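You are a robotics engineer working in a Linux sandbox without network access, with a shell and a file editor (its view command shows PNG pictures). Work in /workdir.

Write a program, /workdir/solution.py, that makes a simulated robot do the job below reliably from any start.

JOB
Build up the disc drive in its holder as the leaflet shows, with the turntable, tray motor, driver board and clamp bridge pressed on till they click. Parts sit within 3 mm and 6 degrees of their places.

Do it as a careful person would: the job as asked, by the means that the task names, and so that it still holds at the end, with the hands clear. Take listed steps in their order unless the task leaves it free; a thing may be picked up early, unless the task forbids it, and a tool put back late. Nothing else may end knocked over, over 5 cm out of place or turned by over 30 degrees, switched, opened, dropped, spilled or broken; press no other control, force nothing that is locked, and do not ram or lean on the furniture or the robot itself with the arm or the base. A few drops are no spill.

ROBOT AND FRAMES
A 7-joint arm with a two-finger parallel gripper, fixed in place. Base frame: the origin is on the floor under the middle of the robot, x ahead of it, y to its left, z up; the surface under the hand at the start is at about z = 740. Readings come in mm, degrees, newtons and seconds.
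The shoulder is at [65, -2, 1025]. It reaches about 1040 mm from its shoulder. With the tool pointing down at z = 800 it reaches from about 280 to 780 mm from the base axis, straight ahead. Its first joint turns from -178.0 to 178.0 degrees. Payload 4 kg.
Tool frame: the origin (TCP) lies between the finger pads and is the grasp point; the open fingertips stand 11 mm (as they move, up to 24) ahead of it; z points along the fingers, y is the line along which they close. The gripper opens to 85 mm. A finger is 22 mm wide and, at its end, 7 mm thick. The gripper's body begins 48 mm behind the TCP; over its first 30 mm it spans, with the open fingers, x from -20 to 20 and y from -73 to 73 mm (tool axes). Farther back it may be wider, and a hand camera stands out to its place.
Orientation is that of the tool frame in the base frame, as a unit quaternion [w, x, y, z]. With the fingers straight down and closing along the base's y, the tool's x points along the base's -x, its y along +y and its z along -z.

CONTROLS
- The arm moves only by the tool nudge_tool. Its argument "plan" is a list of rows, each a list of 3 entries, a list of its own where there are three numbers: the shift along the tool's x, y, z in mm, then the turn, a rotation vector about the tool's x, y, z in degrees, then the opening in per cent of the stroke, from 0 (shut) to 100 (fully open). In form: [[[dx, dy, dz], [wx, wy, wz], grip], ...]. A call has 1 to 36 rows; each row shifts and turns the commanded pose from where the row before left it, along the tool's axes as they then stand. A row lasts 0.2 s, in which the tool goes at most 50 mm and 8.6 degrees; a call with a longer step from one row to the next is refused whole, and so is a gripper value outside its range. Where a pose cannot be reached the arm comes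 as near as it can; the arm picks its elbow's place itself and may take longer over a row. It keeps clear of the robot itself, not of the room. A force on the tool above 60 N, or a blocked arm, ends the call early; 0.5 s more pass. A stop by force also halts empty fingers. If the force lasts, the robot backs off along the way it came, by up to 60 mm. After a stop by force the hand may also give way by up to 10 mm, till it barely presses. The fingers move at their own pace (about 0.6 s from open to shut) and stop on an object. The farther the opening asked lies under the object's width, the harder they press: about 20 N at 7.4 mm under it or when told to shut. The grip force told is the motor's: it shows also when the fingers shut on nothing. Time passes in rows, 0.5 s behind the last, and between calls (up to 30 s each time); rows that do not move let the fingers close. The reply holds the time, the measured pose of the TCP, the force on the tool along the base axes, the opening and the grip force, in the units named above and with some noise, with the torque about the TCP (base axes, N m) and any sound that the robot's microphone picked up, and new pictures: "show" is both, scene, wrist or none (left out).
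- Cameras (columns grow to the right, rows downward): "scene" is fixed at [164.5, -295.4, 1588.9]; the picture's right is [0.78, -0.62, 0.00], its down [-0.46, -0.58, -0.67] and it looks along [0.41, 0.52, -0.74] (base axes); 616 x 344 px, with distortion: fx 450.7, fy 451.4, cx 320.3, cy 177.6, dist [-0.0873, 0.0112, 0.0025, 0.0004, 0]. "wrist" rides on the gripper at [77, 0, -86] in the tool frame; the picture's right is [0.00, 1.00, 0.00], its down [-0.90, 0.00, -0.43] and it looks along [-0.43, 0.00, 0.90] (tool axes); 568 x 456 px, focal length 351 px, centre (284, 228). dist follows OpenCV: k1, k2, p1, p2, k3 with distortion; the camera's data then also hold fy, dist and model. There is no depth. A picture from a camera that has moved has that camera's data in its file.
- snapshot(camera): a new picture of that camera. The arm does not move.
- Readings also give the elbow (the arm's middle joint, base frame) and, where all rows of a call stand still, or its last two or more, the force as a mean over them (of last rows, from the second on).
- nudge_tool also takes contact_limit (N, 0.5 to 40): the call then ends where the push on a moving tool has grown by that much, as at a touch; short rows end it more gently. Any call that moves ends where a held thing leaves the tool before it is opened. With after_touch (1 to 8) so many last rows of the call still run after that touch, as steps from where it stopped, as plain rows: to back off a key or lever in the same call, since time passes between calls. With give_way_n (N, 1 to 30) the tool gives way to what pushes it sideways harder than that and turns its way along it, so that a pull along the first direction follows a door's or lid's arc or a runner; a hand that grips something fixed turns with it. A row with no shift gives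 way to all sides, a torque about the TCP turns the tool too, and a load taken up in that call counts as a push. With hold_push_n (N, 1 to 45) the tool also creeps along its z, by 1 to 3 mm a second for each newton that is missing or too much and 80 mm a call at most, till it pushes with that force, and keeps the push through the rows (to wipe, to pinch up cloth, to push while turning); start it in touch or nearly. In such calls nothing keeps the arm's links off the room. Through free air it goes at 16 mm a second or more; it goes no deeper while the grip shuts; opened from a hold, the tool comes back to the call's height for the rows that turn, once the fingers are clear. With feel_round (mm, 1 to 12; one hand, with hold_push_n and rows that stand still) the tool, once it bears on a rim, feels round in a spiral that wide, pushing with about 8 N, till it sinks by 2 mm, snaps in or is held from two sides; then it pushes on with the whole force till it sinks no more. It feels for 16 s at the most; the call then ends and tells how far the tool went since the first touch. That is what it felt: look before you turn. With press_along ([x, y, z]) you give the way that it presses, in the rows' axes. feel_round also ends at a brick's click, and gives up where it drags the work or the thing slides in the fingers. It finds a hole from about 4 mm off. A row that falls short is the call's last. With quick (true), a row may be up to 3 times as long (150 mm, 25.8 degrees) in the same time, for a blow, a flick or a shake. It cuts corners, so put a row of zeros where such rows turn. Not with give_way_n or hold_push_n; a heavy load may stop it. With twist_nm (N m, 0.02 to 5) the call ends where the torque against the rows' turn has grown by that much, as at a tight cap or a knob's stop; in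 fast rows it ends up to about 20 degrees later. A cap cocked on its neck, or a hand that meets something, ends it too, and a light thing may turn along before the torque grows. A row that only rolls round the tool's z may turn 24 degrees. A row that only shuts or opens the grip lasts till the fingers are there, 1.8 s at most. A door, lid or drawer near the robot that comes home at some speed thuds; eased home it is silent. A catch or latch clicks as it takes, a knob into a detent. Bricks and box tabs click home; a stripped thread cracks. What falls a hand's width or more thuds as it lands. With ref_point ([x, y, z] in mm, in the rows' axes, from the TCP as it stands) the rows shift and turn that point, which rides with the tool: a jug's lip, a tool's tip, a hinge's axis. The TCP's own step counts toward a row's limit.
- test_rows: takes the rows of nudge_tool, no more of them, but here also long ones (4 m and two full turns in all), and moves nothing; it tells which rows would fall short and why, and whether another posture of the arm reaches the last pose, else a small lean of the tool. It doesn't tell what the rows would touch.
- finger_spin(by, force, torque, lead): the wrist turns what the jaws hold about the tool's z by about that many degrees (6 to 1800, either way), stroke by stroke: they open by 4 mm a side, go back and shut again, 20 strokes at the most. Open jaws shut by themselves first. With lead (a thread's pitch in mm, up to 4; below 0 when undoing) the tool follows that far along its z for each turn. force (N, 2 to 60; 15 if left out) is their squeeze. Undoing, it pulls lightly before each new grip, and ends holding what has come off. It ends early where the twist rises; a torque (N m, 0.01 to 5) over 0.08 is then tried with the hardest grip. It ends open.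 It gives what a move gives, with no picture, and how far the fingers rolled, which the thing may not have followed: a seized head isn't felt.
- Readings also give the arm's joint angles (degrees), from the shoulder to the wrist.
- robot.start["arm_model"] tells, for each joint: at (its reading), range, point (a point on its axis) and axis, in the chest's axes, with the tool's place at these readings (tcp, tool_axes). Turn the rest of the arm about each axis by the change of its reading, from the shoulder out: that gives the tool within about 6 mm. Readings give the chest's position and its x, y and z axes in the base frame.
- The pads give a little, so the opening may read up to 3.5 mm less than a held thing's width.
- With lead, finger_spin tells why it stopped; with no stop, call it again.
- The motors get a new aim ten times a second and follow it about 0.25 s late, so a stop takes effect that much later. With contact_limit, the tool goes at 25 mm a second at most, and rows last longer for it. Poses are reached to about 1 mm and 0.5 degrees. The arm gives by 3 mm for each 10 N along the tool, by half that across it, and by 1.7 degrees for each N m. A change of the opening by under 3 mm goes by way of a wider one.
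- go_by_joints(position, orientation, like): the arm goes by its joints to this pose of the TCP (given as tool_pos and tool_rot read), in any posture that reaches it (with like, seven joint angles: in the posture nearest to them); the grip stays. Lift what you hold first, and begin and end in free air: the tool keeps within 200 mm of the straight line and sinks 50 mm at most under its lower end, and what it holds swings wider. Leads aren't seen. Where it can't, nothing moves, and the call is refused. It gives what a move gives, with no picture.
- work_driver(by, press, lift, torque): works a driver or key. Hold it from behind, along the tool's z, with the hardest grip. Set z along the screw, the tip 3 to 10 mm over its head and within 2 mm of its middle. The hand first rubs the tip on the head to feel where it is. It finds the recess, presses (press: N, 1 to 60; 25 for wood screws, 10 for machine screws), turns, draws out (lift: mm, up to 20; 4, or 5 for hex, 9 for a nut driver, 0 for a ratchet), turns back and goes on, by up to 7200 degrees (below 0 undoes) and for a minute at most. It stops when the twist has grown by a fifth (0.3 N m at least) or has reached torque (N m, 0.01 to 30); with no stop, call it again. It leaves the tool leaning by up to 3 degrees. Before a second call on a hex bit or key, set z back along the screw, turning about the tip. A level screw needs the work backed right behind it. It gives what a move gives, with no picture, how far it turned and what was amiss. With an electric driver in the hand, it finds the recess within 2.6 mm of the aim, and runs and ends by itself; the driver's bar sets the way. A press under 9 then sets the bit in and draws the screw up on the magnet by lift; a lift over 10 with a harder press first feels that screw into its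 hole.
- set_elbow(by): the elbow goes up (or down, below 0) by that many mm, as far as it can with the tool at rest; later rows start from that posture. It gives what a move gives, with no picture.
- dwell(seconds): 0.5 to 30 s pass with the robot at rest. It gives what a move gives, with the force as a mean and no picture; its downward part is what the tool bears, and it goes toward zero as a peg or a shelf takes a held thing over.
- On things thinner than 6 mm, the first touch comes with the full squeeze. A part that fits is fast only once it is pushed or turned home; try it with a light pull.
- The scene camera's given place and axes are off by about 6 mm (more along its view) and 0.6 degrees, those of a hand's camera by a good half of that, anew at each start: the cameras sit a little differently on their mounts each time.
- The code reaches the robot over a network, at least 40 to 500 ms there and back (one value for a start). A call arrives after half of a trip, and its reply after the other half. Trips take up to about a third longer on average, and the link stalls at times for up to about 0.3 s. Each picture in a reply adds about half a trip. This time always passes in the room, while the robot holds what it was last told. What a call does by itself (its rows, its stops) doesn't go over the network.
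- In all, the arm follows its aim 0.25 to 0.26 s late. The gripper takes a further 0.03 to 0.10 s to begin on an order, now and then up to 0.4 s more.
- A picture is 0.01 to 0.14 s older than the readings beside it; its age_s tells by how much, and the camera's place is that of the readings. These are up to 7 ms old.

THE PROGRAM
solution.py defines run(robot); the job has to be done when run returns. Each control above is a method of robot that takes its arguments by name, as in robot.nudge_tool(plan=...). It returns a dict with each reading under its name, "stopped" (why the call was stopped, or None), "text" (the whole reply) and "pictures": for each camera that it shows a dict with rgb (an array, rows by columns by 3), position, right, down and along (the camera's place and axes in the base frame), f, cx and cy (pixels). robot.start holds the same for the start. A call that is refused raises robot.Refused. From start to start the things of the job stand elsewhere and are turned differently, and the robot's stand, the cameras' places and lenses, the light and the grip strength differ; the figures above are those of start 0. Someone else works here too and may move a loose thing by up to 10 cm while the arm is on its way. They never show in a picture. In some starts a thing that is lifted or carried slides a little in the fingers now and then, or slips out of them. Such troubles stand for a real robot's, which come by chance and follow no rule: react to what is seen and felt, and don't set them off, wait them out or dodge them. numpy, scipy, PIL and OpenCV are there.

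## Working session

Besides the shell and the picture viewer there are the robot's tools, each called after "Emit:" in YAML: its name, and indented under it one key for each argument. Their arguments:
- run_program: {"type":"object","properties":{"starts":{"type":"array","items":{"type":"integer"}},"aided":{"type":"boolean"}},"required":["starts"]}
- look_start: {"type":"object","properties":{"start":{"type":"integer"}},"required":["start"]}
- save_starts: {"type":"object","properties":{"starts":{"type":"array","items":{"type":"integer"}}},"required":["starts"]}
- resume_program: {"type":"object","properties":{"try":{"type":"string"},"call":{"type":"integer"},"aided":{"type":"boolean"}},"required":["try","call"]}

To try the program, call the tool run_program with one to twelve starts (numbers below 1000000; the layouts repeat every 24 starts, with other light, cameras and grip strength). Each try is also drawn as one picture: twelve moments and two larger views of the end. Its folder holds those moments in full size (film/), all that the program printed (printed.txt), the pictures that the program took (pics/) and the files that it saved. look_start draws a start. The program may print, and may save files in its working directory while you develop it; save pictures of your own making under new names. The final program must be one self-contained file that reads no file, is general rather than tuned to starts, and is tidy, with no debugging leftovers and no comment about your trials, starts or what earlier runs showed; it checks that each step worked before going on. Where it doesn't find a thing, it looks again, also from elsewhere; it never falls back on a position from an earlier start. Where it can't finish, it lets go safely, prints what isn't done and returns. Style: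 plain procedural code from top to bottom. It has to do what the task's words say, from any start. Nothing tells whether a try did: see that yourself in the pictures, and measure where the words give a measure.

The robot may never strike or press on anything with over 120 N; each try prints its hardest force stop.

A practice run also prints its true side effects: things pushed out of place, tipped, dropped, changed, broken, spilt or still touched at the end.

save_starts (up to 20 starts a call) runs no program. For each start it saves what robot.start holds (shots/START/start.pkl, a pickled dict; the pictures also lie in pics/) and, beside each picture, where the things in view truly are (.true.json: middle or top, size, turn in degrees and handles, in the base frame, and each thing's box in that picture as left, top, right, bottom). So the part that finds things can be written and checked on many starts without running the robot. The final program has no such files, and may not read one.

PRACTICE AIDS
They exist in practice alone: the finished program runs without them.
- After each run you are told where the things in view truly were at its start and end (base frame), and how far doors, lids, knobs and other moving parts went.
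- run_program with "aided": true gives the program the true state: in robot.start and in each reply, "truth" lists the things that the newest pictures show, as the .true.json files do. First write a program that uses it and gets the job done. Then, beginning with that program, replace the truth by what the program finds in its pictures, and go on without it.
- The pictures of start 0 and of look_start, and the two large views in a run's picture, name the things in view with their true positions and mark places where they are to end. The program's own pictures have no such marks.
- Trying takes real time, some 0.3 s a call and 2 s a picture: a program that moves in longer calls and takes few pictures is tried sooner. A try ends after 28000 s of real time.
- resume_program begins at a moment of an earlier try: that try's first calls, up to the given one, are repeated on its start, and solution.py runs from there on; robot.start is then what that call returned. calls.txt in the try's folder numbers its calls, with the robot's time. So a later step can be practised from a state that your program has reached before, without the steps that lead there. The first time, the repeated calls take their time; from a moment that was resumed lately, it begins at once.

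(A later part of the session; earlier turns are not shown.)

```bash
cd /workdir; cat src/4_find.py
```

```text
# ---------------------------------------------------------------- finding things

# Ranges of warmth, greenness and lightness: logarithms, measured against the table's colour.
COLOURS = {'table': ((-0.07, 0.08), (-0.03, 0.03), (-0.9, 0.35)),
           'black': ((0.24, 0.40), (-0.08, -0.01), (-4.0, -0.25)),
           'grey': ((0.31, 0.35), (-0.04, -0.01), (-0.3, 0.45)),
           'metal': ((0.24, 0.33), (-0.07, -0.035), (-0.2, 1.2)),
           'white': ((0.38, 0.44), (-0.06, -0.01), (0.1, 1.2)),
           'olive': ((0.46, 0.58), (-0.02, 0.05), (-0.8, 1.2)),
           'orange': ((1.0, 3.5), (-0.15, 0.14), (-1.3, 0.6)),
           'yellow': ((0.8, 1.6), (0.13, 0.4), (-1.0, 0.8)),
           'green': ((0.2, 0.5), (0.15, 0.9), (-1.8, 0.2)),
           'blue': ((-1.6, -0.3), (-0.08, 0.1), (-1.3, 0.6)),
           'glint': ((0.08, 0.38), (-0.07, 0.0), (-0.8, 1.2))}
COLOUR_SLACK = (0.03, 0.02, 0.15)
LEVELS = (0, 8, 18)
CONVINCING = 0.65
PAST_ROD_ENDS = np.array([np.arange(-14, -3), np.arange(64, 75)])[..., None] * UP
TILT_RINGS = ((0, 1), (25, 6), (50, 8), (90, 12), (135, 8), (180, 1))


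def shades(rgb):
    red, green, blue = np.moveaxis(np.log(rgb + 2), -1, 0)
    return np.stack([red - blue, green - (red + blue) / 2, (red + green + blue) / 3], -1)


def table_shade(views):
    """The table's colour: the commonest one among the cooler half of all pixels."""
    values = np.vstack([shades(view.image[view.clear > 0][::20]) for view in views])
    values = values[values[:, 0] < np.median(values[:, 0])]
    counts, bounds = np.histogram(values[:, 0], np.arange(-1, 1, 0.02))
    return np.median(values[abs(values[:, 0] - bounds[counts.argmax()] - 0.01) < 0.04], 0)


def colour_map(view, colour):
    """How well each pixel has this colour, from 0 to 1.

    A glint must also stand out from what is round it; glare may hide any of the light colours.
    """
    if view.shades is None:
        view.shades = (shades(view.image) - state.table_shade).astype(np.float32)
        table = (abs(view.shades[..., 0]) < 0.06) & (view.shades[..., 2] > -0.8)
        if table.mean() > 0.03:
            view.shades[..., 2] -= np.median(view.shades[table, 2])
    if colour not in view.maps:
        low, high = np.float32(COLOURS[colour]).T
        excess = (view.shades - np.clip(view.shades, low, high)) / np.float32(COLOUR_SLACK)
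        match = np.exp(-np.square(excess).sum(2))
        if colour == 'glint':
            round_about = shades(cv2.medianBlur(view.image.astype(np.uint8), 19).astype(np.float32))
            warmer, _, lighter = np.moveaxis(shades(view.image) - round_about, -1, 0)
            grain = cv2.GaussianBlur(abs(lighter - cv2.GaussianBlur(lighter, (0, 0), 1.5)), (0, 0), 1.2)
            match *= np.clip(4 * abs(warmer) + 4 * np.maximum(lighter, 0) + 12 * grain - 0.2, 0, 1)
        elif colour in ('metal', 'olive', 'white'):
            match[view.image.max(2) > 243] = 0.6
        view.maps[colour] = (match * view.clear).astype(np.float32)
    return view.maps[colour]


def make_grid(low, high, cell):
    xy = np.stack(np.meshgrid(np.arange(low[0], high[0], cell), np.arange(low[1], high[1], cell)), -1)
    return Record(low=xy[0, 0], cell=cell, xy=xy)


def onto_grid(view, image, grid, z):
    """What a picture shows on a level grid at height z."""
    M = inv(camera_pose(view))[:3] @ [[grid.cell, 0, grid.low[0]], [0, grid.cell, grid.low[1]], [0, 0, z], [0, 0, 1]]
    K = np.array([[view.focal, 0, view.centre[0]], [0, view.focal, view.centre[1]], [0, 0, 1]])
    return cv2.warpPerspective(image, K @ M, grid.xy.shape[1::-1], flags=cv2.INTER_LINEAR | cv2.WARP_INVERSE_MAP)


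def colour_on_grid(views, colour, grid, z):
    """The mean of the views' colour maps on a level grid."""
    seen = sum(onto_grid(view, np.float32(view.clear), grid, z) for view in views)
    return sum(onto_grid(view, colour_map(view, colour), grid, z) for view in views) / (seen + 0.2)


def from_above(model, T, grid):
    """The height of a model over each cell of a grid (-inf where it is not), and the shape on top there."""
    heights, shapes = np.full(grid.xy.shape[:2], -np.inf), np.full(grid.xy.shape[:2], -1)
    corners = apply(T, model.corners)[:, :2]
    near = ((grid.xy >= corners.min(0)) & (grid.xy <= corners.max(0))).all(2)
    depth = cast(model, apply(inv(T), np.c_[grid.xy[near], np.full(near.sum(), 2000)]), -T[2, :3])
    heights[near], shapes[near] = 2000 - depth.min(1), depth.argmin(1)
    return heights, np.where(heights > -np.inf, shapes, -1)


def on_grid(grid, values, points):
    """The values of the cells under points."""
    i, j = (((points[..., k] - grid.low[k]) / grid.cell + 0.5).astype(int) for k in (0, 1))
    return values.reshape(-1, *values.shape[2:]).take(j * values.shape[1] + i, 0, mode='clip')


def add_to_ground(thing):
    """Enters a thing that stays where it is into the height map."""
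    ground = state.ground
    ground.heights = np.maximum(ground.heights, from_above(thing.kind.model, thing.T, ground)[0])
    ground.least, ground.most = cv2.erode(ground.heights, np.ones((4, 4))), cv2.dilate(ground.heights, np.ones((4, 4)))


def resting(thing, T, shifts=np.zeros((1, 3))):
    """How plausible it is, from 0 to 1, that a loose thing lies so: not in the ground, nor far over it."""
    model = thing.model
    points = apply(T, np.vstack([model.points[::1 + len(model.points) // 60], model.flanks[::3, :3]]))
    points[len(points) - len(model.flanks[::3]):, 2] -= model.flanks[::3, 3] * np.hypot(*T[:2, 2])
    points = points + shifts[:, None]
    sunk = (on_grid(state.ground, state.ground.least, points) - points[..., 2]).max(1)
    afloat = (points[..., 2] - on_grid(state.ground, state.ground.most, points)).min(1)
    sunk, afloat = np.maximum([sunk, afloat], 1) - 1
    return np.exp(-(sunk / 2.5) ** 2) * (0.6 + 0.4 * np.exp(-(afloat / 2) ** 2))


def templates(thing, cell):
    """Weights for the colours of a resting thing seen from above; and the heights of its mark and its middle."""
    model = thing.model
    T = pose(-thing.lying @ model.middle, thing.lying)
    corners = apply(T, model.corners)
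    border = int(np.ceil(max(4, corners[:, :2].min() / -12) / cell))
    half = cell * (np.ceil(norm(corners[:, :2], axis=1).max() / cell) + border + 7 * (thing is ROD))
    grid = make_grid((-half, -half), (half + cell / 2,) * 2, cell)
    heights, shapes = from_above(model, T, grid)
    colours = np.array(model.colours + [None])[shapes]
    weights = {c: (colours == c) / np.sqrt((colours == c).sum()) for c in set(colours.flat) - {None}}
    weights[thing.colour] *= 2
    total = sum(w.sum() for w in weights.values())
    ring = (cv2.dilate(np.uint8(shapes >= 0), np.ones((2 * border + 1,) * 2)) > 0) & (shapes < 0)
    ring = ring / ring.sum()
    if thing is ROD:
        past_ends = (abs(grid.xy[..., 0]) < 2) & (abs(grid.xy[..., 1]) > 33)
        ring += 0.7 * past_ends / past_ends.sum()
    weights[thing.colour] -= weights[thing.colour].sum() * ring
    mark = np.median(heights[colours == thing.colour])
    return {c: np.float32(w / total) for c, w in weights.items()}, mark - corners[:, 2].min(), -corners[:, 2].min()


def candidates(thing, views, low, high, levels, count):
    """The likeliest places of a thing by its colours, as poses of its middle."""
    grid = make_grid(low, high, 1.4 if thing is ROD else max(thing.step, 2.0))
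    weights, mark, middle = templates(thing, grid.cell)
    size = len(weights[thing.colour])
    turn = 360 if len(thing.turns) == 1 else 180 if len(thing.turns) == 2 or thing is ROD else 1
    best, where = np.zeros(grid.xy.shape[:2], np.float32), np.zeros(grid.xy.shape[:2] + (2,))
    for level in levels:
        maps = {c: colour_on_grid(views, c, grid, state.table_z + level + mark) for c in weights}
        for yaw in np.arange(0, turn, 6 if thing is ROD else 10):
            M = cv2.getRotationMatrix2D((size // 2, size // 2), -yaw, 1)
            score = sum(cv2.filter2D(maps[c], -1, cv2.warpAffine(w, M, (size, size)), borderType=cv2.BORDER_CONSTANT)
                        for c, w in weights.items())
            where[score > best] = level, yaw
            best = np.maximum(best, score)
    for leaflet in state.leaflet:
        best[cv2.dilate(np.uint8(from_above(LEAFLET.model, leaflet.T, grid)[0] > 0), np.ones((13, 13))) > 0] = 0
    found = []
    while len(found) < count and best.max() > 0.04:
        at = np.unravel_index(best.argmax(), best.shape)
        found.append(pose((*grid.xy[at], state.table_z + where[at][0] + middle), rot(z=where[at][1])))
        best[norm(grid.xy - grid.xy[at], axis=2) < np.clip(0.3 * size * grid.cell, 12, 20 if thing.holds else 60)] = 0
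    return found


def attitudes(thing, T):
    """Ways a part may lie, as turns (base axes) from the level pose T."""
    if thing is ROD:
        return [rot(z=yaw) @ rot(*tilt * np.cross(UP, T[:3, 2])) for yaw in (-3, 0, 3) for tilt in (0, -11, 11)]
    rings = TILT_RINGS[:4] if thing.reversible else TILT_RINGS if thing.turns is ROUND else ((0, 1), (13, 6))
    tilts = [rot(*rot(z=360 * k / n) @ [tilt, 0, 0]) for tilt, n in rings for k in range(n)]
    return [R @ rot(z=yaw) for R in tilts for yaw in ((0, 180) if len(thing.turns) == 1 else (0,))]


def showing(views, point, count=4):
    """The nearest views that show a point."""
    views = [view for view in views if is_clear(view, project(view, point))]
    return sorted(views, key=lambda view: norm(view.given[:3, 3] - point))[:count]


def colour_samples(thing, T, view, covers=()):
    """Pixels by the colour that they should have; under None, those round the thing."""
    corners = project(view, apply(T, thing.model.corners))
    middle, size, turn = cv2.minAreaRect(np.float32(np.clip(corners, -200, 800)))
    spread = np.mgrid[-0.5:0.5:26j, -0.5:0.5:26j].reshape(2, -1).T * np.add(size, 8)
    uv, shapes = shapes_at(thing.model, T, view, middle + spread @ rot(z=turn)[:2, :2].T, covers)
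    colours = np.array([c or 'any' for c in thing.model.colours] + [None])[shapes]
    return {c: uv[colours == c] for c in set(colours) - {'any'}}


def rod_likeness(T, view):
    """How much a view shows a thin, sparkling bar here, with the same ground on both sides and free ends."""
    middle = apply(T, ROD.model.middle)
    side = unit(np.cross(T[:3, 2], camera_pose(view)[:3, 3] - middle))
    along, across = np.meshgrid(np.arange(-44, 45.0), np.arange(-6, 6.1, 0.75))
    uv = project(view, middle + along[..., None] * T[:3, 2] + across[..., None] * side)
    strip = shades(sample(view.image, uv)) * [10, 10, 5]
    clear = is_clear(view, uv).all(0)
    on_rod = clear & (abs(along[0]) < 28)
    if on_rod.sum() < 20:
        return 0.0
    uneven = norm(strip[1] - strip[-2], axis=1)
    apart = np.minimum(norm(strip - strip[1], axis=2), norm(strip - strip[-2], axis=2))
    ridge = np.clip(apart[6:11].max(0), 0, 1) / (1 + uneven ** 2)
    goes_on = np.clip(np.maximum(apart.max(0), uneven) - 0.3, 0, 1) * clear
    ends = sorted(np.median(goes_on[sign * along[0] > 33]) for sign in SIDES)
    sparkle = np.median(abs(np.diff(strip[6:11, on_rod, 2], 2)).max(0))
    darker = np.median((strip[[1, -2], :, 2].min(0) - strip[6:11, :, 2].min(0))[on_rod])
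    return (np.mean(ridge[on_rod]) * (1 - 0.7 * ends[0]) * (1 - 0.3 * ends[1])
            * np.clip(sparkle / 0.25, 0.3, 1) * np.clip(2 - darker, 0, 1))


def gleam(T, views):
    """How much more it glints on a rod in this pose than beside it and past its ends."""
    total = 0.0
    for view in views:
        side = unit(np.cross(T[:3, 2], camera_pose(view)[:3, 3] - T[:3, 3]))
        along, across = np.meshgrid(np.arange(-7.5, 68), [-4, -3, -1.2, 0, 1.2, 3, 4])
        uv = project(view, T[:3, 3] + along[..., None] * T[:3, 2] + across[..., None] * side)
        glint = sample(colour_map(view, 'glint'), uv)
        ridge = (glint[2:5].mean(0) - glint[[0, 1, 5, 6]].mean(0)) * is_clear(view, uv[3])
        total += ridge[8:-8].sum() - ridge[:8].sum() - ridge[-8:].sum()
    return total / 60 / max(len(views), 1)


def fit_rod(T, views, freedom):
    """Moves a rod to where it gleams most; freedom: rows of a shift and a turn (base axes) that it may make."""
    best = gleam(T, views)
    for size in (4, 2, 2, 1, 1, 0.5, 0.5, 0.25):
        for change in size * np.vstack([freedom, np.negative(freedom)]):
            other = shifted(turned(ROD, T, rot(*change[3:])), change[:3])
            if gleam(other, views) > best:
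                T, best = other, gleam(other, views)
    return T


def colour_match(thing, T, view, covers):
    """How well the pixels on a thing have its colours, and those round it have not."""
    match = {c: sample(colour_map(view, c or thing.colour), uv[None]).mean()
             for c, uv in colour_samples(thing, T, view, covers).items()}
    spill = match.pop(None, 0)
    return np.sqrt(match[thing.colour] * np.mean(list(match.values()))) * (1 - spill) if thing.colour in match else 0.0


def agreement(thing, T, views, covers=()):
    """How well a thing in this pose explains the views' edges and colours, from 0 to 1."""
    scores, counts = [0], [10]
    for view in views:
        support, count = edge_support(thing.model, T, view, covers)
        if count and thing is ROD:
            scores.append(rod_likeness(T, view) * np.sqrt(max(gleam(T, [view]), 0)))
        elif count:
            scores.append(support * colour_match(thing, T, view, covers))
        counts += [count] * bool(count)
    return float(np.average(scores, weights=counts))


def best_shift(thing, T, views, radius, covers=(), loose=False):
    """Shifts a pose by up to `radius` (along x, y, z) to where edges and colours agree most; gives score and pose."""
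    shifts = np.mgrid[-1:1:15j, -1:1:15j, -1:1:9j].reshape(3, -1).T * radius
    middle = apply(T, thing.model.middle)
    total = 0.1 - 1e-4 * np.square(shifts).sum(1)
    for view in views:
        offsets = np.round(project(view, middle + shifts) - project(view, middle)).astype(int)
        reach = min(abs(offsets).max(), 40)
        scores = shift_scores(view, *visible_edges(thing.model, T, view, covers)[1:], reach)
        groups = [(c or thing.colour, uv[::1 + len(uv) // 120], 0.4 if c == thing.colour else 0.15 if c else -0.4)
                  for c, uv in colour_samples(thing, T, view, covers).items()]
        if thing is ROD:
            groups.append(('glint', project(view, apply(T, PAST_ROD_ENDS)).reshape(-1, 2), -0.3))
        for colour, uv, weight in groups:
            scores += shifted_sums(colour_map(view, colour), uv, np.full(len(uv), weight / len(uv)), reach)
        total += scores[tuple(np.clip(offsets, -reach, reach).T[::-1] + reach)]
    if loose:
        total *= resting(thing, T, shifts)
    return total.max(), shifted(T, shifts[total.argmax()])


def middle_of(part):
    return apply(part.T, part.kind.model.middle)


def turned(thing, T, R):
    """A pose turned by R (base axes) about the thing's middle."""
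    middle = apply(T, thing.model.middle)
    return pose(middle, R) @ shifted(T, -middle)


def levelled(thing, T):
    """The pose without tilt, on the ground that lies under the thing's middle."""
    axis = T[:3, 2]
    T = turned(thing, T, rot(*turn_onto(axis, axis * [1, 1, 0] if thing is ROD else UP)))
    floor = on_grid(state.ground, state.ground.least, apply(T, thing.model.middle))
    return shifted(T, UP * (floor - apply(T, thing.model.points)[:, 2].min()))


def not_sunk(thing, T):
    """The pose raised as far as the thing would reach into the ground."""
    points = apply(T, thing.model.points)
    return shifted(T, UP * np.clip((on_grid(state.ground, state.ground.least, points) - points[:, 2]).max(), 0, 1.5))


def fit_loose(thing, T, views, level=False):
    """A loose part fitted to the edges, free to tilt or kept level."""
    if thing is ROD:
        along, side = T[:3, 2], unit(np.cross(UP, T[:3, 2]))
        freedom = [(*side, 0, 0, 0), (0, 0, 0, 0, 0, 2), (*along, 0, 0, 0), (0, 0, 1, 0, 0, 0), (0, 0, 0, *2 * side)]
        T = fit_rod(T, views, freedom[:3] if level else freedom)
    else:
        slack = (3, 3, 0.01, 0.01, 0.01, 15) if level else (3, 3, 3, 15, 15, 15)
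        T = fit(thing.model, T, views, (8, 6, 4, 3, 2, 2, 1.5)[0 if thing.step >= 2 else 2:], slack, covers=state.covers)
    score = agreement(thing, T, views, state.covers) * resting(thing, T)[0]
    return Record(kind=thing, T=T, score=score * (1.2 if level else 1))


def best_of(thing, guesses, views, radius, count):
    """Fits the most promising guesses at a loose part, and the best one once more as lying level."""
    ranked = sorted((best_shift(thing, T, views, (radius,) * 3, state.covers, True) for T in guesses), key=lambda r: -r[0])
    best = max((fit_loose(thing, T, views) for _, T in ranked[:count]), key=lambda part: part.score)
    T = best_shift(thing, levelled(thing, best.T), views, (4, 4, 0), state.covers)[1]
    return max(best, fit_loose(thing, T, views, level=True), key=lambda part: part.score)


def polish(part, views):
    """Tries other attitudes, and then poses round the best one, until none explains the views better."""
    thing = part.kind
    angle = 150 / norm(np.ptp(thing.model.corners, axis=0)) + 4
    level = levelled(thing, part.T)
    guesses = [turned(thing, level, R) for R in attitudes(thing, level)]
    for first in (True, False, False, False):
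        other = best_of(thing, guesses, views, 7 if first else 4, 8)
        if other.score > part.score + 0.005:
            part = other
        elif not first:
            break
        guesses = [turned(thing, part.T, rot(*a * axis)) for a in (angle, -angle) for axis in np.eye(3)]
    return part


def find_parts(thing, views, low, high, count, taken=()):
    """Possible parts of one kind within a rectangle and away from the points taken, the best first."""
    found = []
    for place in candidates(thing, views, low, high, LEVELS, count):
        T = place @ pose(R=thing.lying) @ pose(-thing.model.middle)
        near = showing(views, place[:3, 3])
        turns = attitudes(thing, T)
        for tried in ([R for R in turns if R[2, 2] > 0.999], turns):
            part = best_of(thing, [turned(thing, T, R) for R in tried], near, 7, 3)
            if all(norm(middle_of(part) - point) > 8 for point in taken):
                if part.score > CONVINCING:
                    return [part]
                taken = [*taken, middle_of(part)] if tried is turns else taken
                found += [part] * (tried is turns)
    return sorted(found, key=lambda part: -part.score)


def right_way_round(thing, T, views):
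    """A pose or its half turn, whichever has more of its edges in the views."""
    def support(T):
        shares, counts = np.transpose([edge_support(thing.model, T, view) for view in views])
        return shares @ counts / (counts.sum() + 1)
    return max(T, T @ pose(R=rot(z=180)), key=support)


def find_fixture(thing, views, low, high, others=()):
    """The best fit of something large that stands level on the table, apart from the others."""
    found = [Record(kind=thing, T=np.eye(4), score=0.0)]
    places = candidates(thing, views, low, high, (0,), 8)
    slack = (30, 30, 0.01, 0.001, 0.001, 10)
    for place in [T for T in places if all(norm(T[:2, 3] - other.T[:2, 3]) > 120 for other in others)][:2]:
        for turn in (0, 180):
            T = place @ pose(R=rot(z=turn)) @ pose(-thing.model.middle)
            near = sorted(views, key=lambda view: -is_clear(view, project(view, apply(T, thing.model.points))).sum())
            T = fit(thing.model, T, near[:4], (24, 14, 7, 7, 5, 4, 3), slack)
            T = fit(thing.model, right_way_round(thing, T, near[:8]), near[:4], (3, 2), slack)
            found.append(Record(kind=thing, T=T, score=agreement(thing, T, near[:4])))
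    return max(found, key=lambda fixture: fixture.score)


def find_leaflet(views, low, high):
    """The leaflet leans back from its foot: the long near side of the largest white patch."""
    grid = make_grid(low, high, 2.0)
    white = np.uint8(colour_on_grid(views, 'white', grid, state.table_z) > 0.35)
    white = cv2.morphologyEx(white, cv2.MORPH_OPEN, np.ones((3, 3)))
    patches = cv2.findContours(white, cv2.RETR_EXTERNAL, cv2.CHAIN_APPROX_SIMPLE)[0]
    if not patches or cv2.contourArea(max(patches, key=cv2.contourArea)) < 1500:
        return []
    hull = cv2.convexHull(max(patches, key=cv2.contourArea))
    corners = grid.low + grid.cell * cv2.approxPolyDP(hull, 3, True)[:, 0]
    a, b = max(zip(corners, np.roll(corners, -1, 0)), key=lambda side: side[0][1] - side[1][1])
    return [Record(kind=LEAFLET, T=pose((*(a + b) / 2, state.table_z), rot(z=heading(b - a)) @ LEAFLET.lying))]
```

```bash
cd /workdir; cat src/6_grip.py src/7_look.py
```

```text
# ---------------------------------------------------------------- choosing a grip

MARGIN_COSTS = {0: 12.0, 1: 2.0, 2: 0.6, 3: 0.25, 6: 0.1}
PITCHES = (0, 8, -8, 16, -16, 25, -25, 35, -35, 45, -45, 55, -55, 65, -65, 75, -75, 90, -90, 105, -105, 125, -125, 145, -145)
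ROLLS = (0, 5, -5, 9, -9, 13, -13, 17, -17)
RELEASE_SPARE = 2.5


def surface_points(shapes, step):
    points = []
    for s in shapes:
        last = np.ceil((s.high - s.low) / step).astype(int)
        index = np.array(list(np.ndindex(*last + 1)))
        points.append(s.low + index[((index == 0) | (index == last)).any(1)] / last * (s.high - s.low))
    return np.vstack(points)


@lru_cache(None)
def pad_points(gap, inner_gap):
    return surface_points(finger_shapes(gap, inner_gap)[::4], 2.8)


@lru_cache(None)
def hand_points(gap, inner_gap):
    """Points all over the hand, while the fingers move between two openings."""
    return np.vstack([pad_points(gap, inner_gap), surface_points(finger_shapes(gap), 8), surface_points(BODY_SHAPES, 20)])


def widened(heights):
    """A height map with everything on it grown sideways by each of the margins."""
    return np.stack([cv2.dilate(np.float32(heights), cv2.getStructuringElement(cv2.MORPH_ELLIPSE, (2 * m + 1,) * 2))
                     for m in MARGIN_COSTS], -1)


def crowding(obstacles, points):
    """The cost of having points near or inside the obstacles."""
    inside = np.clip((on_grid(state.ground, obstacles, points) - points[:, 2:]) / 2, 0, 1)
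    return np.sqrt(inside.sum(0)) @ list(MARGIN_COSTS.values())


def unknown_heights(part, views):
    """The height map, with all that the views show round a part and that is neither table nor board."""
    ground, middle = state.ground, apply(part.T, part.kind.model.middle)
    first = np.maximum(np.round(middle[:2] - 140 - ground.low).astype(int), 0)
    window = np.s_[first[1]:first[1] + 280, first[0]:first[0] + 280]
    grid = Record(low=ground.xy[window][0, 0], cell=ground.cell, xy=ground.xy[window])
    floors = np.full(grid.xy.shape[:2], 'table')
    for fixture in state.boards:
        floors[from_above(fixture.kind.model, fixture.T, grid)[0] > 0] = fixture.kind.colour
    taken = np.zeros(floors.shape, bool)
    for floor, z in (('table', 3), ('grey', 11), ('black', 11)):
        strange, seen = np.ones(floors.shape), np.zeros(floors.shape)
        for view in views:
            clear = onto_grid(view, np.float32(without(view.clear, view, part, 3)), grid, state.table_z + z) > 0.99
            match = onto_grid(view, colour_map(view, floor), grid, state.table_z + z)
            strange, seen = np.where(clear, np.minimum(strange, 1 - match), strange), seen + clear
        level = ground.most[window] < state.table_z + z
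        taken |= (floors == floor) & level & (strange > 0.7) & (seen > 0)
    taken = cv2.morphologyEx(np.uint8(taken), cv2.MORPH_OPEN, np.ones((2, 2)))
    wide = cv2.morphologyEx(cv2.morphologyEx(taken, cv2.MORPH_CLOSE, np.ones((3, 3))), cv2.MORPH_OPEN, np.ones((45, 45)))
    heights = ground.heights.copy()
    heights[window] = np.maximum(heights[window] + 20.0 * taken, (state.table_z + 60.0) * wide)
    return heights


def both_ways(thing, T):
    """Poses that look the same as T, but for a turn about the thing's z."""
    if thing.turns is ROUND:
        level = unit(np.cross(UP, T[:3, 2])) if angle_between(T[:3, 2], UP) > 1 else T[:3, 1]
        T = T @ pose(R=rot(z=heading(level @ T[:3, :3]) - 90))
    return [T, T @ pose(2 * thing.model.middle, rot(y=180))][:2 if thing.reversible else 1]


def tool_on(hold, depth, pitch, roll, angle):
    """The tool's pose in the frame of the thing that it grips. Pitched pads grip with their lower corners."""
    R = tool_turn(angle, hold.pitch + pitch, roll)
    aside = np.clip(-0.4 * pitch, -6, 6)
    depth -= (PAD_WIDTH / 2 - abs(aside)) * abs(np.sin(np.radians(2 * pitch))) / 2
    return pose(hold.at - R @ [aside, 0, fingertip(hold.width) - depth], R)


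@lru_cache(None)
def meets_own_part(name, number, depth, pitch, roll, angle):
    """Whether the pads would strike other places of the thing that they are to grip."""
    thing = next(s.kind for s in STEPS if s.kind.name == name)
    hold = thing.holds[number]
    G = tool_on(hold, depth, pitch, roll, angle)
    points = apply(G, pad_points(hold.width + 12, hold.width + 5) + [0, 0, 0.3])
    points = np.vstack([points, apply(G, [(x, y, fingertip(hold.width)) for x in (-11, 0, 11)
                                          for y in (-hold.width / 2 - 3, hold.width / 2 + 3)])])
    return (cast(thing.model, points, -G[:3, 2]) < np.inf).any()


def stance_cost(T, obstacles, width, spare, limit):
    """The cost of having the tool here with `spare` between each pad and the thing; inf from the limit on."""
    lean = np.degrees(np.arccos(np.clip(-T[2, 2], -1, 1)))
    cost = 0.01 * lean + 6 * abs(T[2, 1]) + 0.002 * abs(wrap(heading(T[:3, 0]) - heading(T[:3, 3])))
    if lean < 60 and cost < limit and norm(wrist_of(T)) < REACH:
        cost += crowding(obstacles, apply(T, hand_points(width + 2 * spare, width)))
        if cost < limit and all(map(reachable, (T, shifted(T, UP * 35), at_travel_height(T)))):
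            return cost
    return np.inf


def ends_at_seat(thing, hold, tools, seat, obstacles, limit):
    """For each way to have the tool on a thing: the cost of seating it, and its pose there."""
    ends = sorted(((stance_cost(T @ G, obstacles, hold.width, RELEASE_SPARE, limit), angle, T)
                   for T in both_ways(thing, seat) for angle, G in tools.items()), key=lambda end: end[0])
    best = {}
    for angle, G in tools.items():
        cost, other, T = next(end for end in ends if (end[1] - angle) % 360 in thing.turns)
        best[angle] = cost, T @ tools[other] @ inv(G)
    return best


def tilt_of(thing, T):
    """How far a thing is tilted from the way it should rest."""
    tilt = angle_between(T[:3, 2], UP)
    return abs(90 - tilt) if thing is ROD else min(tilt, 180 - tilt) if thing.reversible else tilt


def end_aside(thing, width, G, obstacles):
    """The cost of setting a gripped thing down on the free spot, as level as can be, and its pose there."""
    best, hand = (np.inf, None), hand_points(width + 2 * RELEASE_SPARE, width)
    for pitch, turn in product(PITCHES[:13], (0, 80, -80)):
        tool = pose(R=tool_turn(heading(state.free_spot - SHOULDER) + turn, pitch))
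        T = tool @ inv(G)
        cost = 0.25 * tilt_of(thing, T) + 0.01 * abs(pitch) + 0.005 * abs(turn)
        if cost < best[0]:
            bottom = apply(T, thing.model.points)[:, 2].min()
            drop = max(bottom + 0.5 - apply(tool, hand)[:, 2].min(), 0)
            T = shifted(T, state.free_spot - [*apply(T, thing.model.middle)[:2], bottom - drop])
            cost += 0.5 * drop + crowding(obstacles, apply(T @ G, hand))
            if cost < best[0] and reachable(T @ G) and reachable(at_travel_height(T @ G)):
                best = cost, T
    return best


def plan_grip(part, obstacles, seat=None, limit=np.inf):
    """The cheapest way to grip a part and bring it to a seat, or else to the free spot; None from the limit on."""
    thing, best = part.kind, None
    fixed, starts = widened(state.ground.heights), both_ways(part.kind, part.T)
    rolls = ROLLS[:1 if thing.turns is ROUND else None if seat is None else 5 if thing is DRIVER_BOARD else 3]
    choices = [(2.5 * number + 0.5 * rank + (0.01 if seat is None else 0.09) * abs(pitch) + 0.6 * abs(roll),
                number, depth, pitch, roll) for number, hold in enumerate(thing.holds)
               for (rank, depth), pitch, roll in product(enumerate(hold.depths), PITCHES, rolls)]
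    for own, number, *manner in sorted(choices):
        if own >= limit:
            break
        hold = thing.holds[number]
        tools = {angle: tool_on(hold, *manner, angle) for angle in hold.angles
                 if not meets_own_part(thing.name, number, *manner, 0 if thing.turns is ROUND else angle)}
        if not any((T @ G)[2, 2] < -0.5 and norm(wrist_of(T @ G)) < REACH for T in starts for G in tools.values()):
            continue
        if seat is not None:
            ends = ends_at_seat(thing, hold, tools, seat, fixed, limit - own)
        elif thing.turns is ROUND:
            cost, T = end_aside(thing, hold.width, tools[0], fixed)
            ends = {angle: (cost, T if T is None else T @ pose(R=rot(z=-angle))) for angle in tools}
        else:
            ends = {angle: end_aside(thing, hold.width, G, fixed) for angle, G in tools.items()}
        for (angle, G), T, (spare, extra) in product(tools.items(), starts, ((6, 0), (3, 0.8))):
            cost = own + extra + ends[angle][0] + 4 * sum(is_near(T @ G, failed, 8, 25) for failed in state.failed_grips)
            cost += stance_cost(T @ G, obstacles, hold.width, spare, limit - cost) if cost < limit else 0
            if cost < limit:
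                limit = cost
                best = Record(cost=cost, kind=thing, width=hold.width, spare=spare, roll=manner[2], start=T @ G,
                              in_hand=inv(G), at=apply(inv(G), hold.at), end=ends[angle][1], to_seat=seat is not None)
    return best


def choose_grip(part, seat):
    """A part goes straight to its seat if it can be gripped well for that; else it is first set down level."""
    thing, obstacles = part.kind, widened(unknown_heights(part, part.views))
    direct = plan_grip(part, obstacles, seat)
    if direct and thing is DRIVER_BOARD:
        return direct
    awkward = thing.step < 2 and thing is not ROD and tilt_of(thing, part.T) > 9
    direct_cost = direct.cost + 8 * awkward if direct else np.inf
    if direct_cost < 7:
        return direct
    lying = levelled(thing, pose(state.free_spot, rot(z=heading(state.free_spot - SHOULDER)) @ thing.lying))
    later = plan_grip(Record(kind=thing, T=lying), widened(state.ground.heights), seat)
    return plan_grip(part, obstacles, limit=direct_cost - 3 - (later.cost if later else 0)) or direct


# ---------------------------------------------------------------- looking round

TABLE_LOW, TABLE_HIGH = np.array([270.0, -360.0]), np.array([980.0, 660.0])
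FRAME_VIEWS = ((0, 25, 230), (0, 0, 200), (-90, 0, 200), (-90, 30, 200), (90, 30, 200), (90, 0, 200))
CLOSE_VIEWS = ((-25, -55), (45, 0), (-25, 55))
SURE, LIKELY, POSSIBLE = 0.42, 0.25, 0.1


def survey(shift=0.0):
    """Pictures of the whole table, row by row."""
    views = []
    for row, x in enumerate((400, 530, 660, 780)):
        for y in (-200, -30, 140, 310, 480)[::(-1) ** row]:
            T = camera_over(np.array([x - shift, y + shift, state.table_z]), 320)
            if T is not None:
                if not views:
                    move_by_joints(T)
                views.append(view_from(T))
        raise_elbow()
    return views


def measure_frame(views):
    """Finds the frame, looks at it from all sides, and fits both it and the camera's mount."""
    frame = find_fixture(FRAME, views, TABLE_LOW, TABLE_HIGH)
    if frame.score < 0.05:
        return None
    middle = frame.T[:3, 3]
    poses = [camera_at(middle, height, heading(middle - SHOULDER) + psi, pitch) for psi, pitch, height in FRAME_VIEWS]
    close = [view_from(T) for T in poses if reachable(T)]
    raise_elbow()
    views = close + [view for view in views if is_clear(view, project(view, apply(frame.T, FRAME.model.points))).mean() > 0.5]
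    slack = (20, 20, 20, 0.02, 0.02, 20)
    T = fit(FRAME.model, frame.T, views, (24, 16, 10, 4, 3), slack, calibrate=True)
    frame.T = fit(FRAME.model, right_way_round(FRAME, T, close), views, (10, 4, 3, 3, 2, 2), slack, calibrate=True)
    if abs(frame.T[2, 3] - state.table_z - 8) < 1.5:
        frame.T[2, 3], slack = state.table_z + 8, (20, 20, 0.001, 0.001, 0.001, 20)
    frame.T = fit(FRAME.model, frame.T, views, (2, 2, 1.5, 1.5), slack, calibrate=True)
    support = np.mean([edge_support(FRAME.model, frame.T, view)[0] for view in close])
    return frame if support > 0.55 else None


def map_table():
    """Finds what stays where it is: the frame, the two boards and the leaflet."""
    for shift in (0, 40):
        state.mount, state.hand_margin = np.eye(4), 12
        state.survey = survey(shift)
        state.table_shade = table_shade(state.survey)
        state.frame = measure_frame(state.survey)
        if state.frame:
            break
    else:
        raise Trouble('the drive frame was not found')
    state.table_z, state.hand_margin = state.frame.T[2, 3] - 8, 4
    state.boards = []
    for thing in (GREY_BOARD, DARK_BOARD):
        board = find_fixture(thing, state.survey, TABLE_LOW, TABLE_HIGH, [state.frame] + state.boards)
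        if board.score > 0.15:
            state.boards.append(board)
    state.ground = make_grid(TABLE_LOW - 100, TABLE_HIGH + 150, 1.0)
    state.ground.heights = np.full(state.ground.xy.shape[:2], state.table_z)
    state.leaflet = find_leaflet(state.survey, TABLE_LOW, TABLE_HIGH + 70)
    for thing in [state.frame] + state.boards + state.leaflet:
        add_to_ground(thing)
    state.covers = [state.frame] + [board for board in state.boards if board.kind is GREY_BOARD]
    state.free_spot = find_free_spot()


def find_free_spot():
    """A point of the bare table within easy reach, with as much room round it as there is."""
    grid = make_grid(TABLE_LOW, TABLE_HIGH, 4.0)
    bare = np.uint8(colour_on_grid(state.survey, 'table', grid, state.table_z) > 0.5)
    room = grid.cell * cv2.distanceTransform(np.pad(bare, 1), cv2.DIST_L2, 5)[1:-1, 1:-1]
    far = norm(grid.xy - SHOULDER[:2], axis=2)
    merit = np.minimum(room, 90) - 0.5 * np.maximum(abs(far - 430) - 50, 0) - 0.02 * abs(grid.xy[..., 1] - state.frame.T[1, 3])
    return np.r_[grid.xy[np.unravel_index(merit.argmax(), merit.shape)], state.table_z]


def seat_of(step):
    return state.frame.T @ step.seat


def forget(part):
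    """Blanks a part out of the survey."""
    for view in state.survey:
        view.clear = without(view.clear, view, part, 4)
        view.edges, view.maps = view.edges * view.clear, {}


def loose_parts(thing, views, low, high, count):
    """Possible parts of one kind, the best first; not those built in."""
    taken = [middle_of(part) for part in state.placed]
    return find_parts(thing, views, low, high, count * 2 if thing is ROD else count, taken)


def look_closely(thing, point):
    """Looks for a part at and round a point from close by; gives the likeliest with its views, or None."""
    for _ in range(3):
        poses = [camera_over(point, 230 if thing.step >= 2 else 200, aside) for aside in CLOSE_VIEWS]
        views = [view_from(T) for T in poses if T is not None]
        found = loose_parts(thing, views, point[:2] - 130, point[:2] + 130, 3) if views else []
        part = max(found, key=lambda part: part.score + 0.1 * (norm(middle_of(part) - point) < 20), default=None)
        if part is None or part.score < POSSIBLE:
            return None
        if norm((middle_of(part) - point)[:2]) < 40:
            part = part if part.score > CONVINCING else polish(part, views)
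            part.T, part.views = not_sunk(thing, part.T), views
            return part
        point = middle_of(part)
    return None


def locate(thing, hint):
    """Finds a loose part: at the hint if there is one, else by the survey; surveys anew if it is not there."""
    seen = [look_closely(thing, hint)] if hint is not None else []
    for shift in (None, 40, -20)[hint is not None:]:
        if seen and seen[-1] and seen[-1].score > SURE:
            break
        if shift is not None:
            state.survey = survey(shift)
        for guess in loose_parts(thing, state.survey, TABLE_LOW, TABLE_HIGH, 4)[:3]:
            if guess.score > POSSIBLE and not (seen and seen[-1] and seen[-1].score > SURE):
                seen.append(look_closely(thing, middle_of(guess)))
        if shift is not None and any(part and part.score > LIKELY for part in seen):
            break
    part = max(filter(None, seen), key=lambda part: part.score, default=None)
    if part is None or part.score < LIKELY:
        raise Trouble('no %s was found' % thing.name)
    forget(part)
    return part
```

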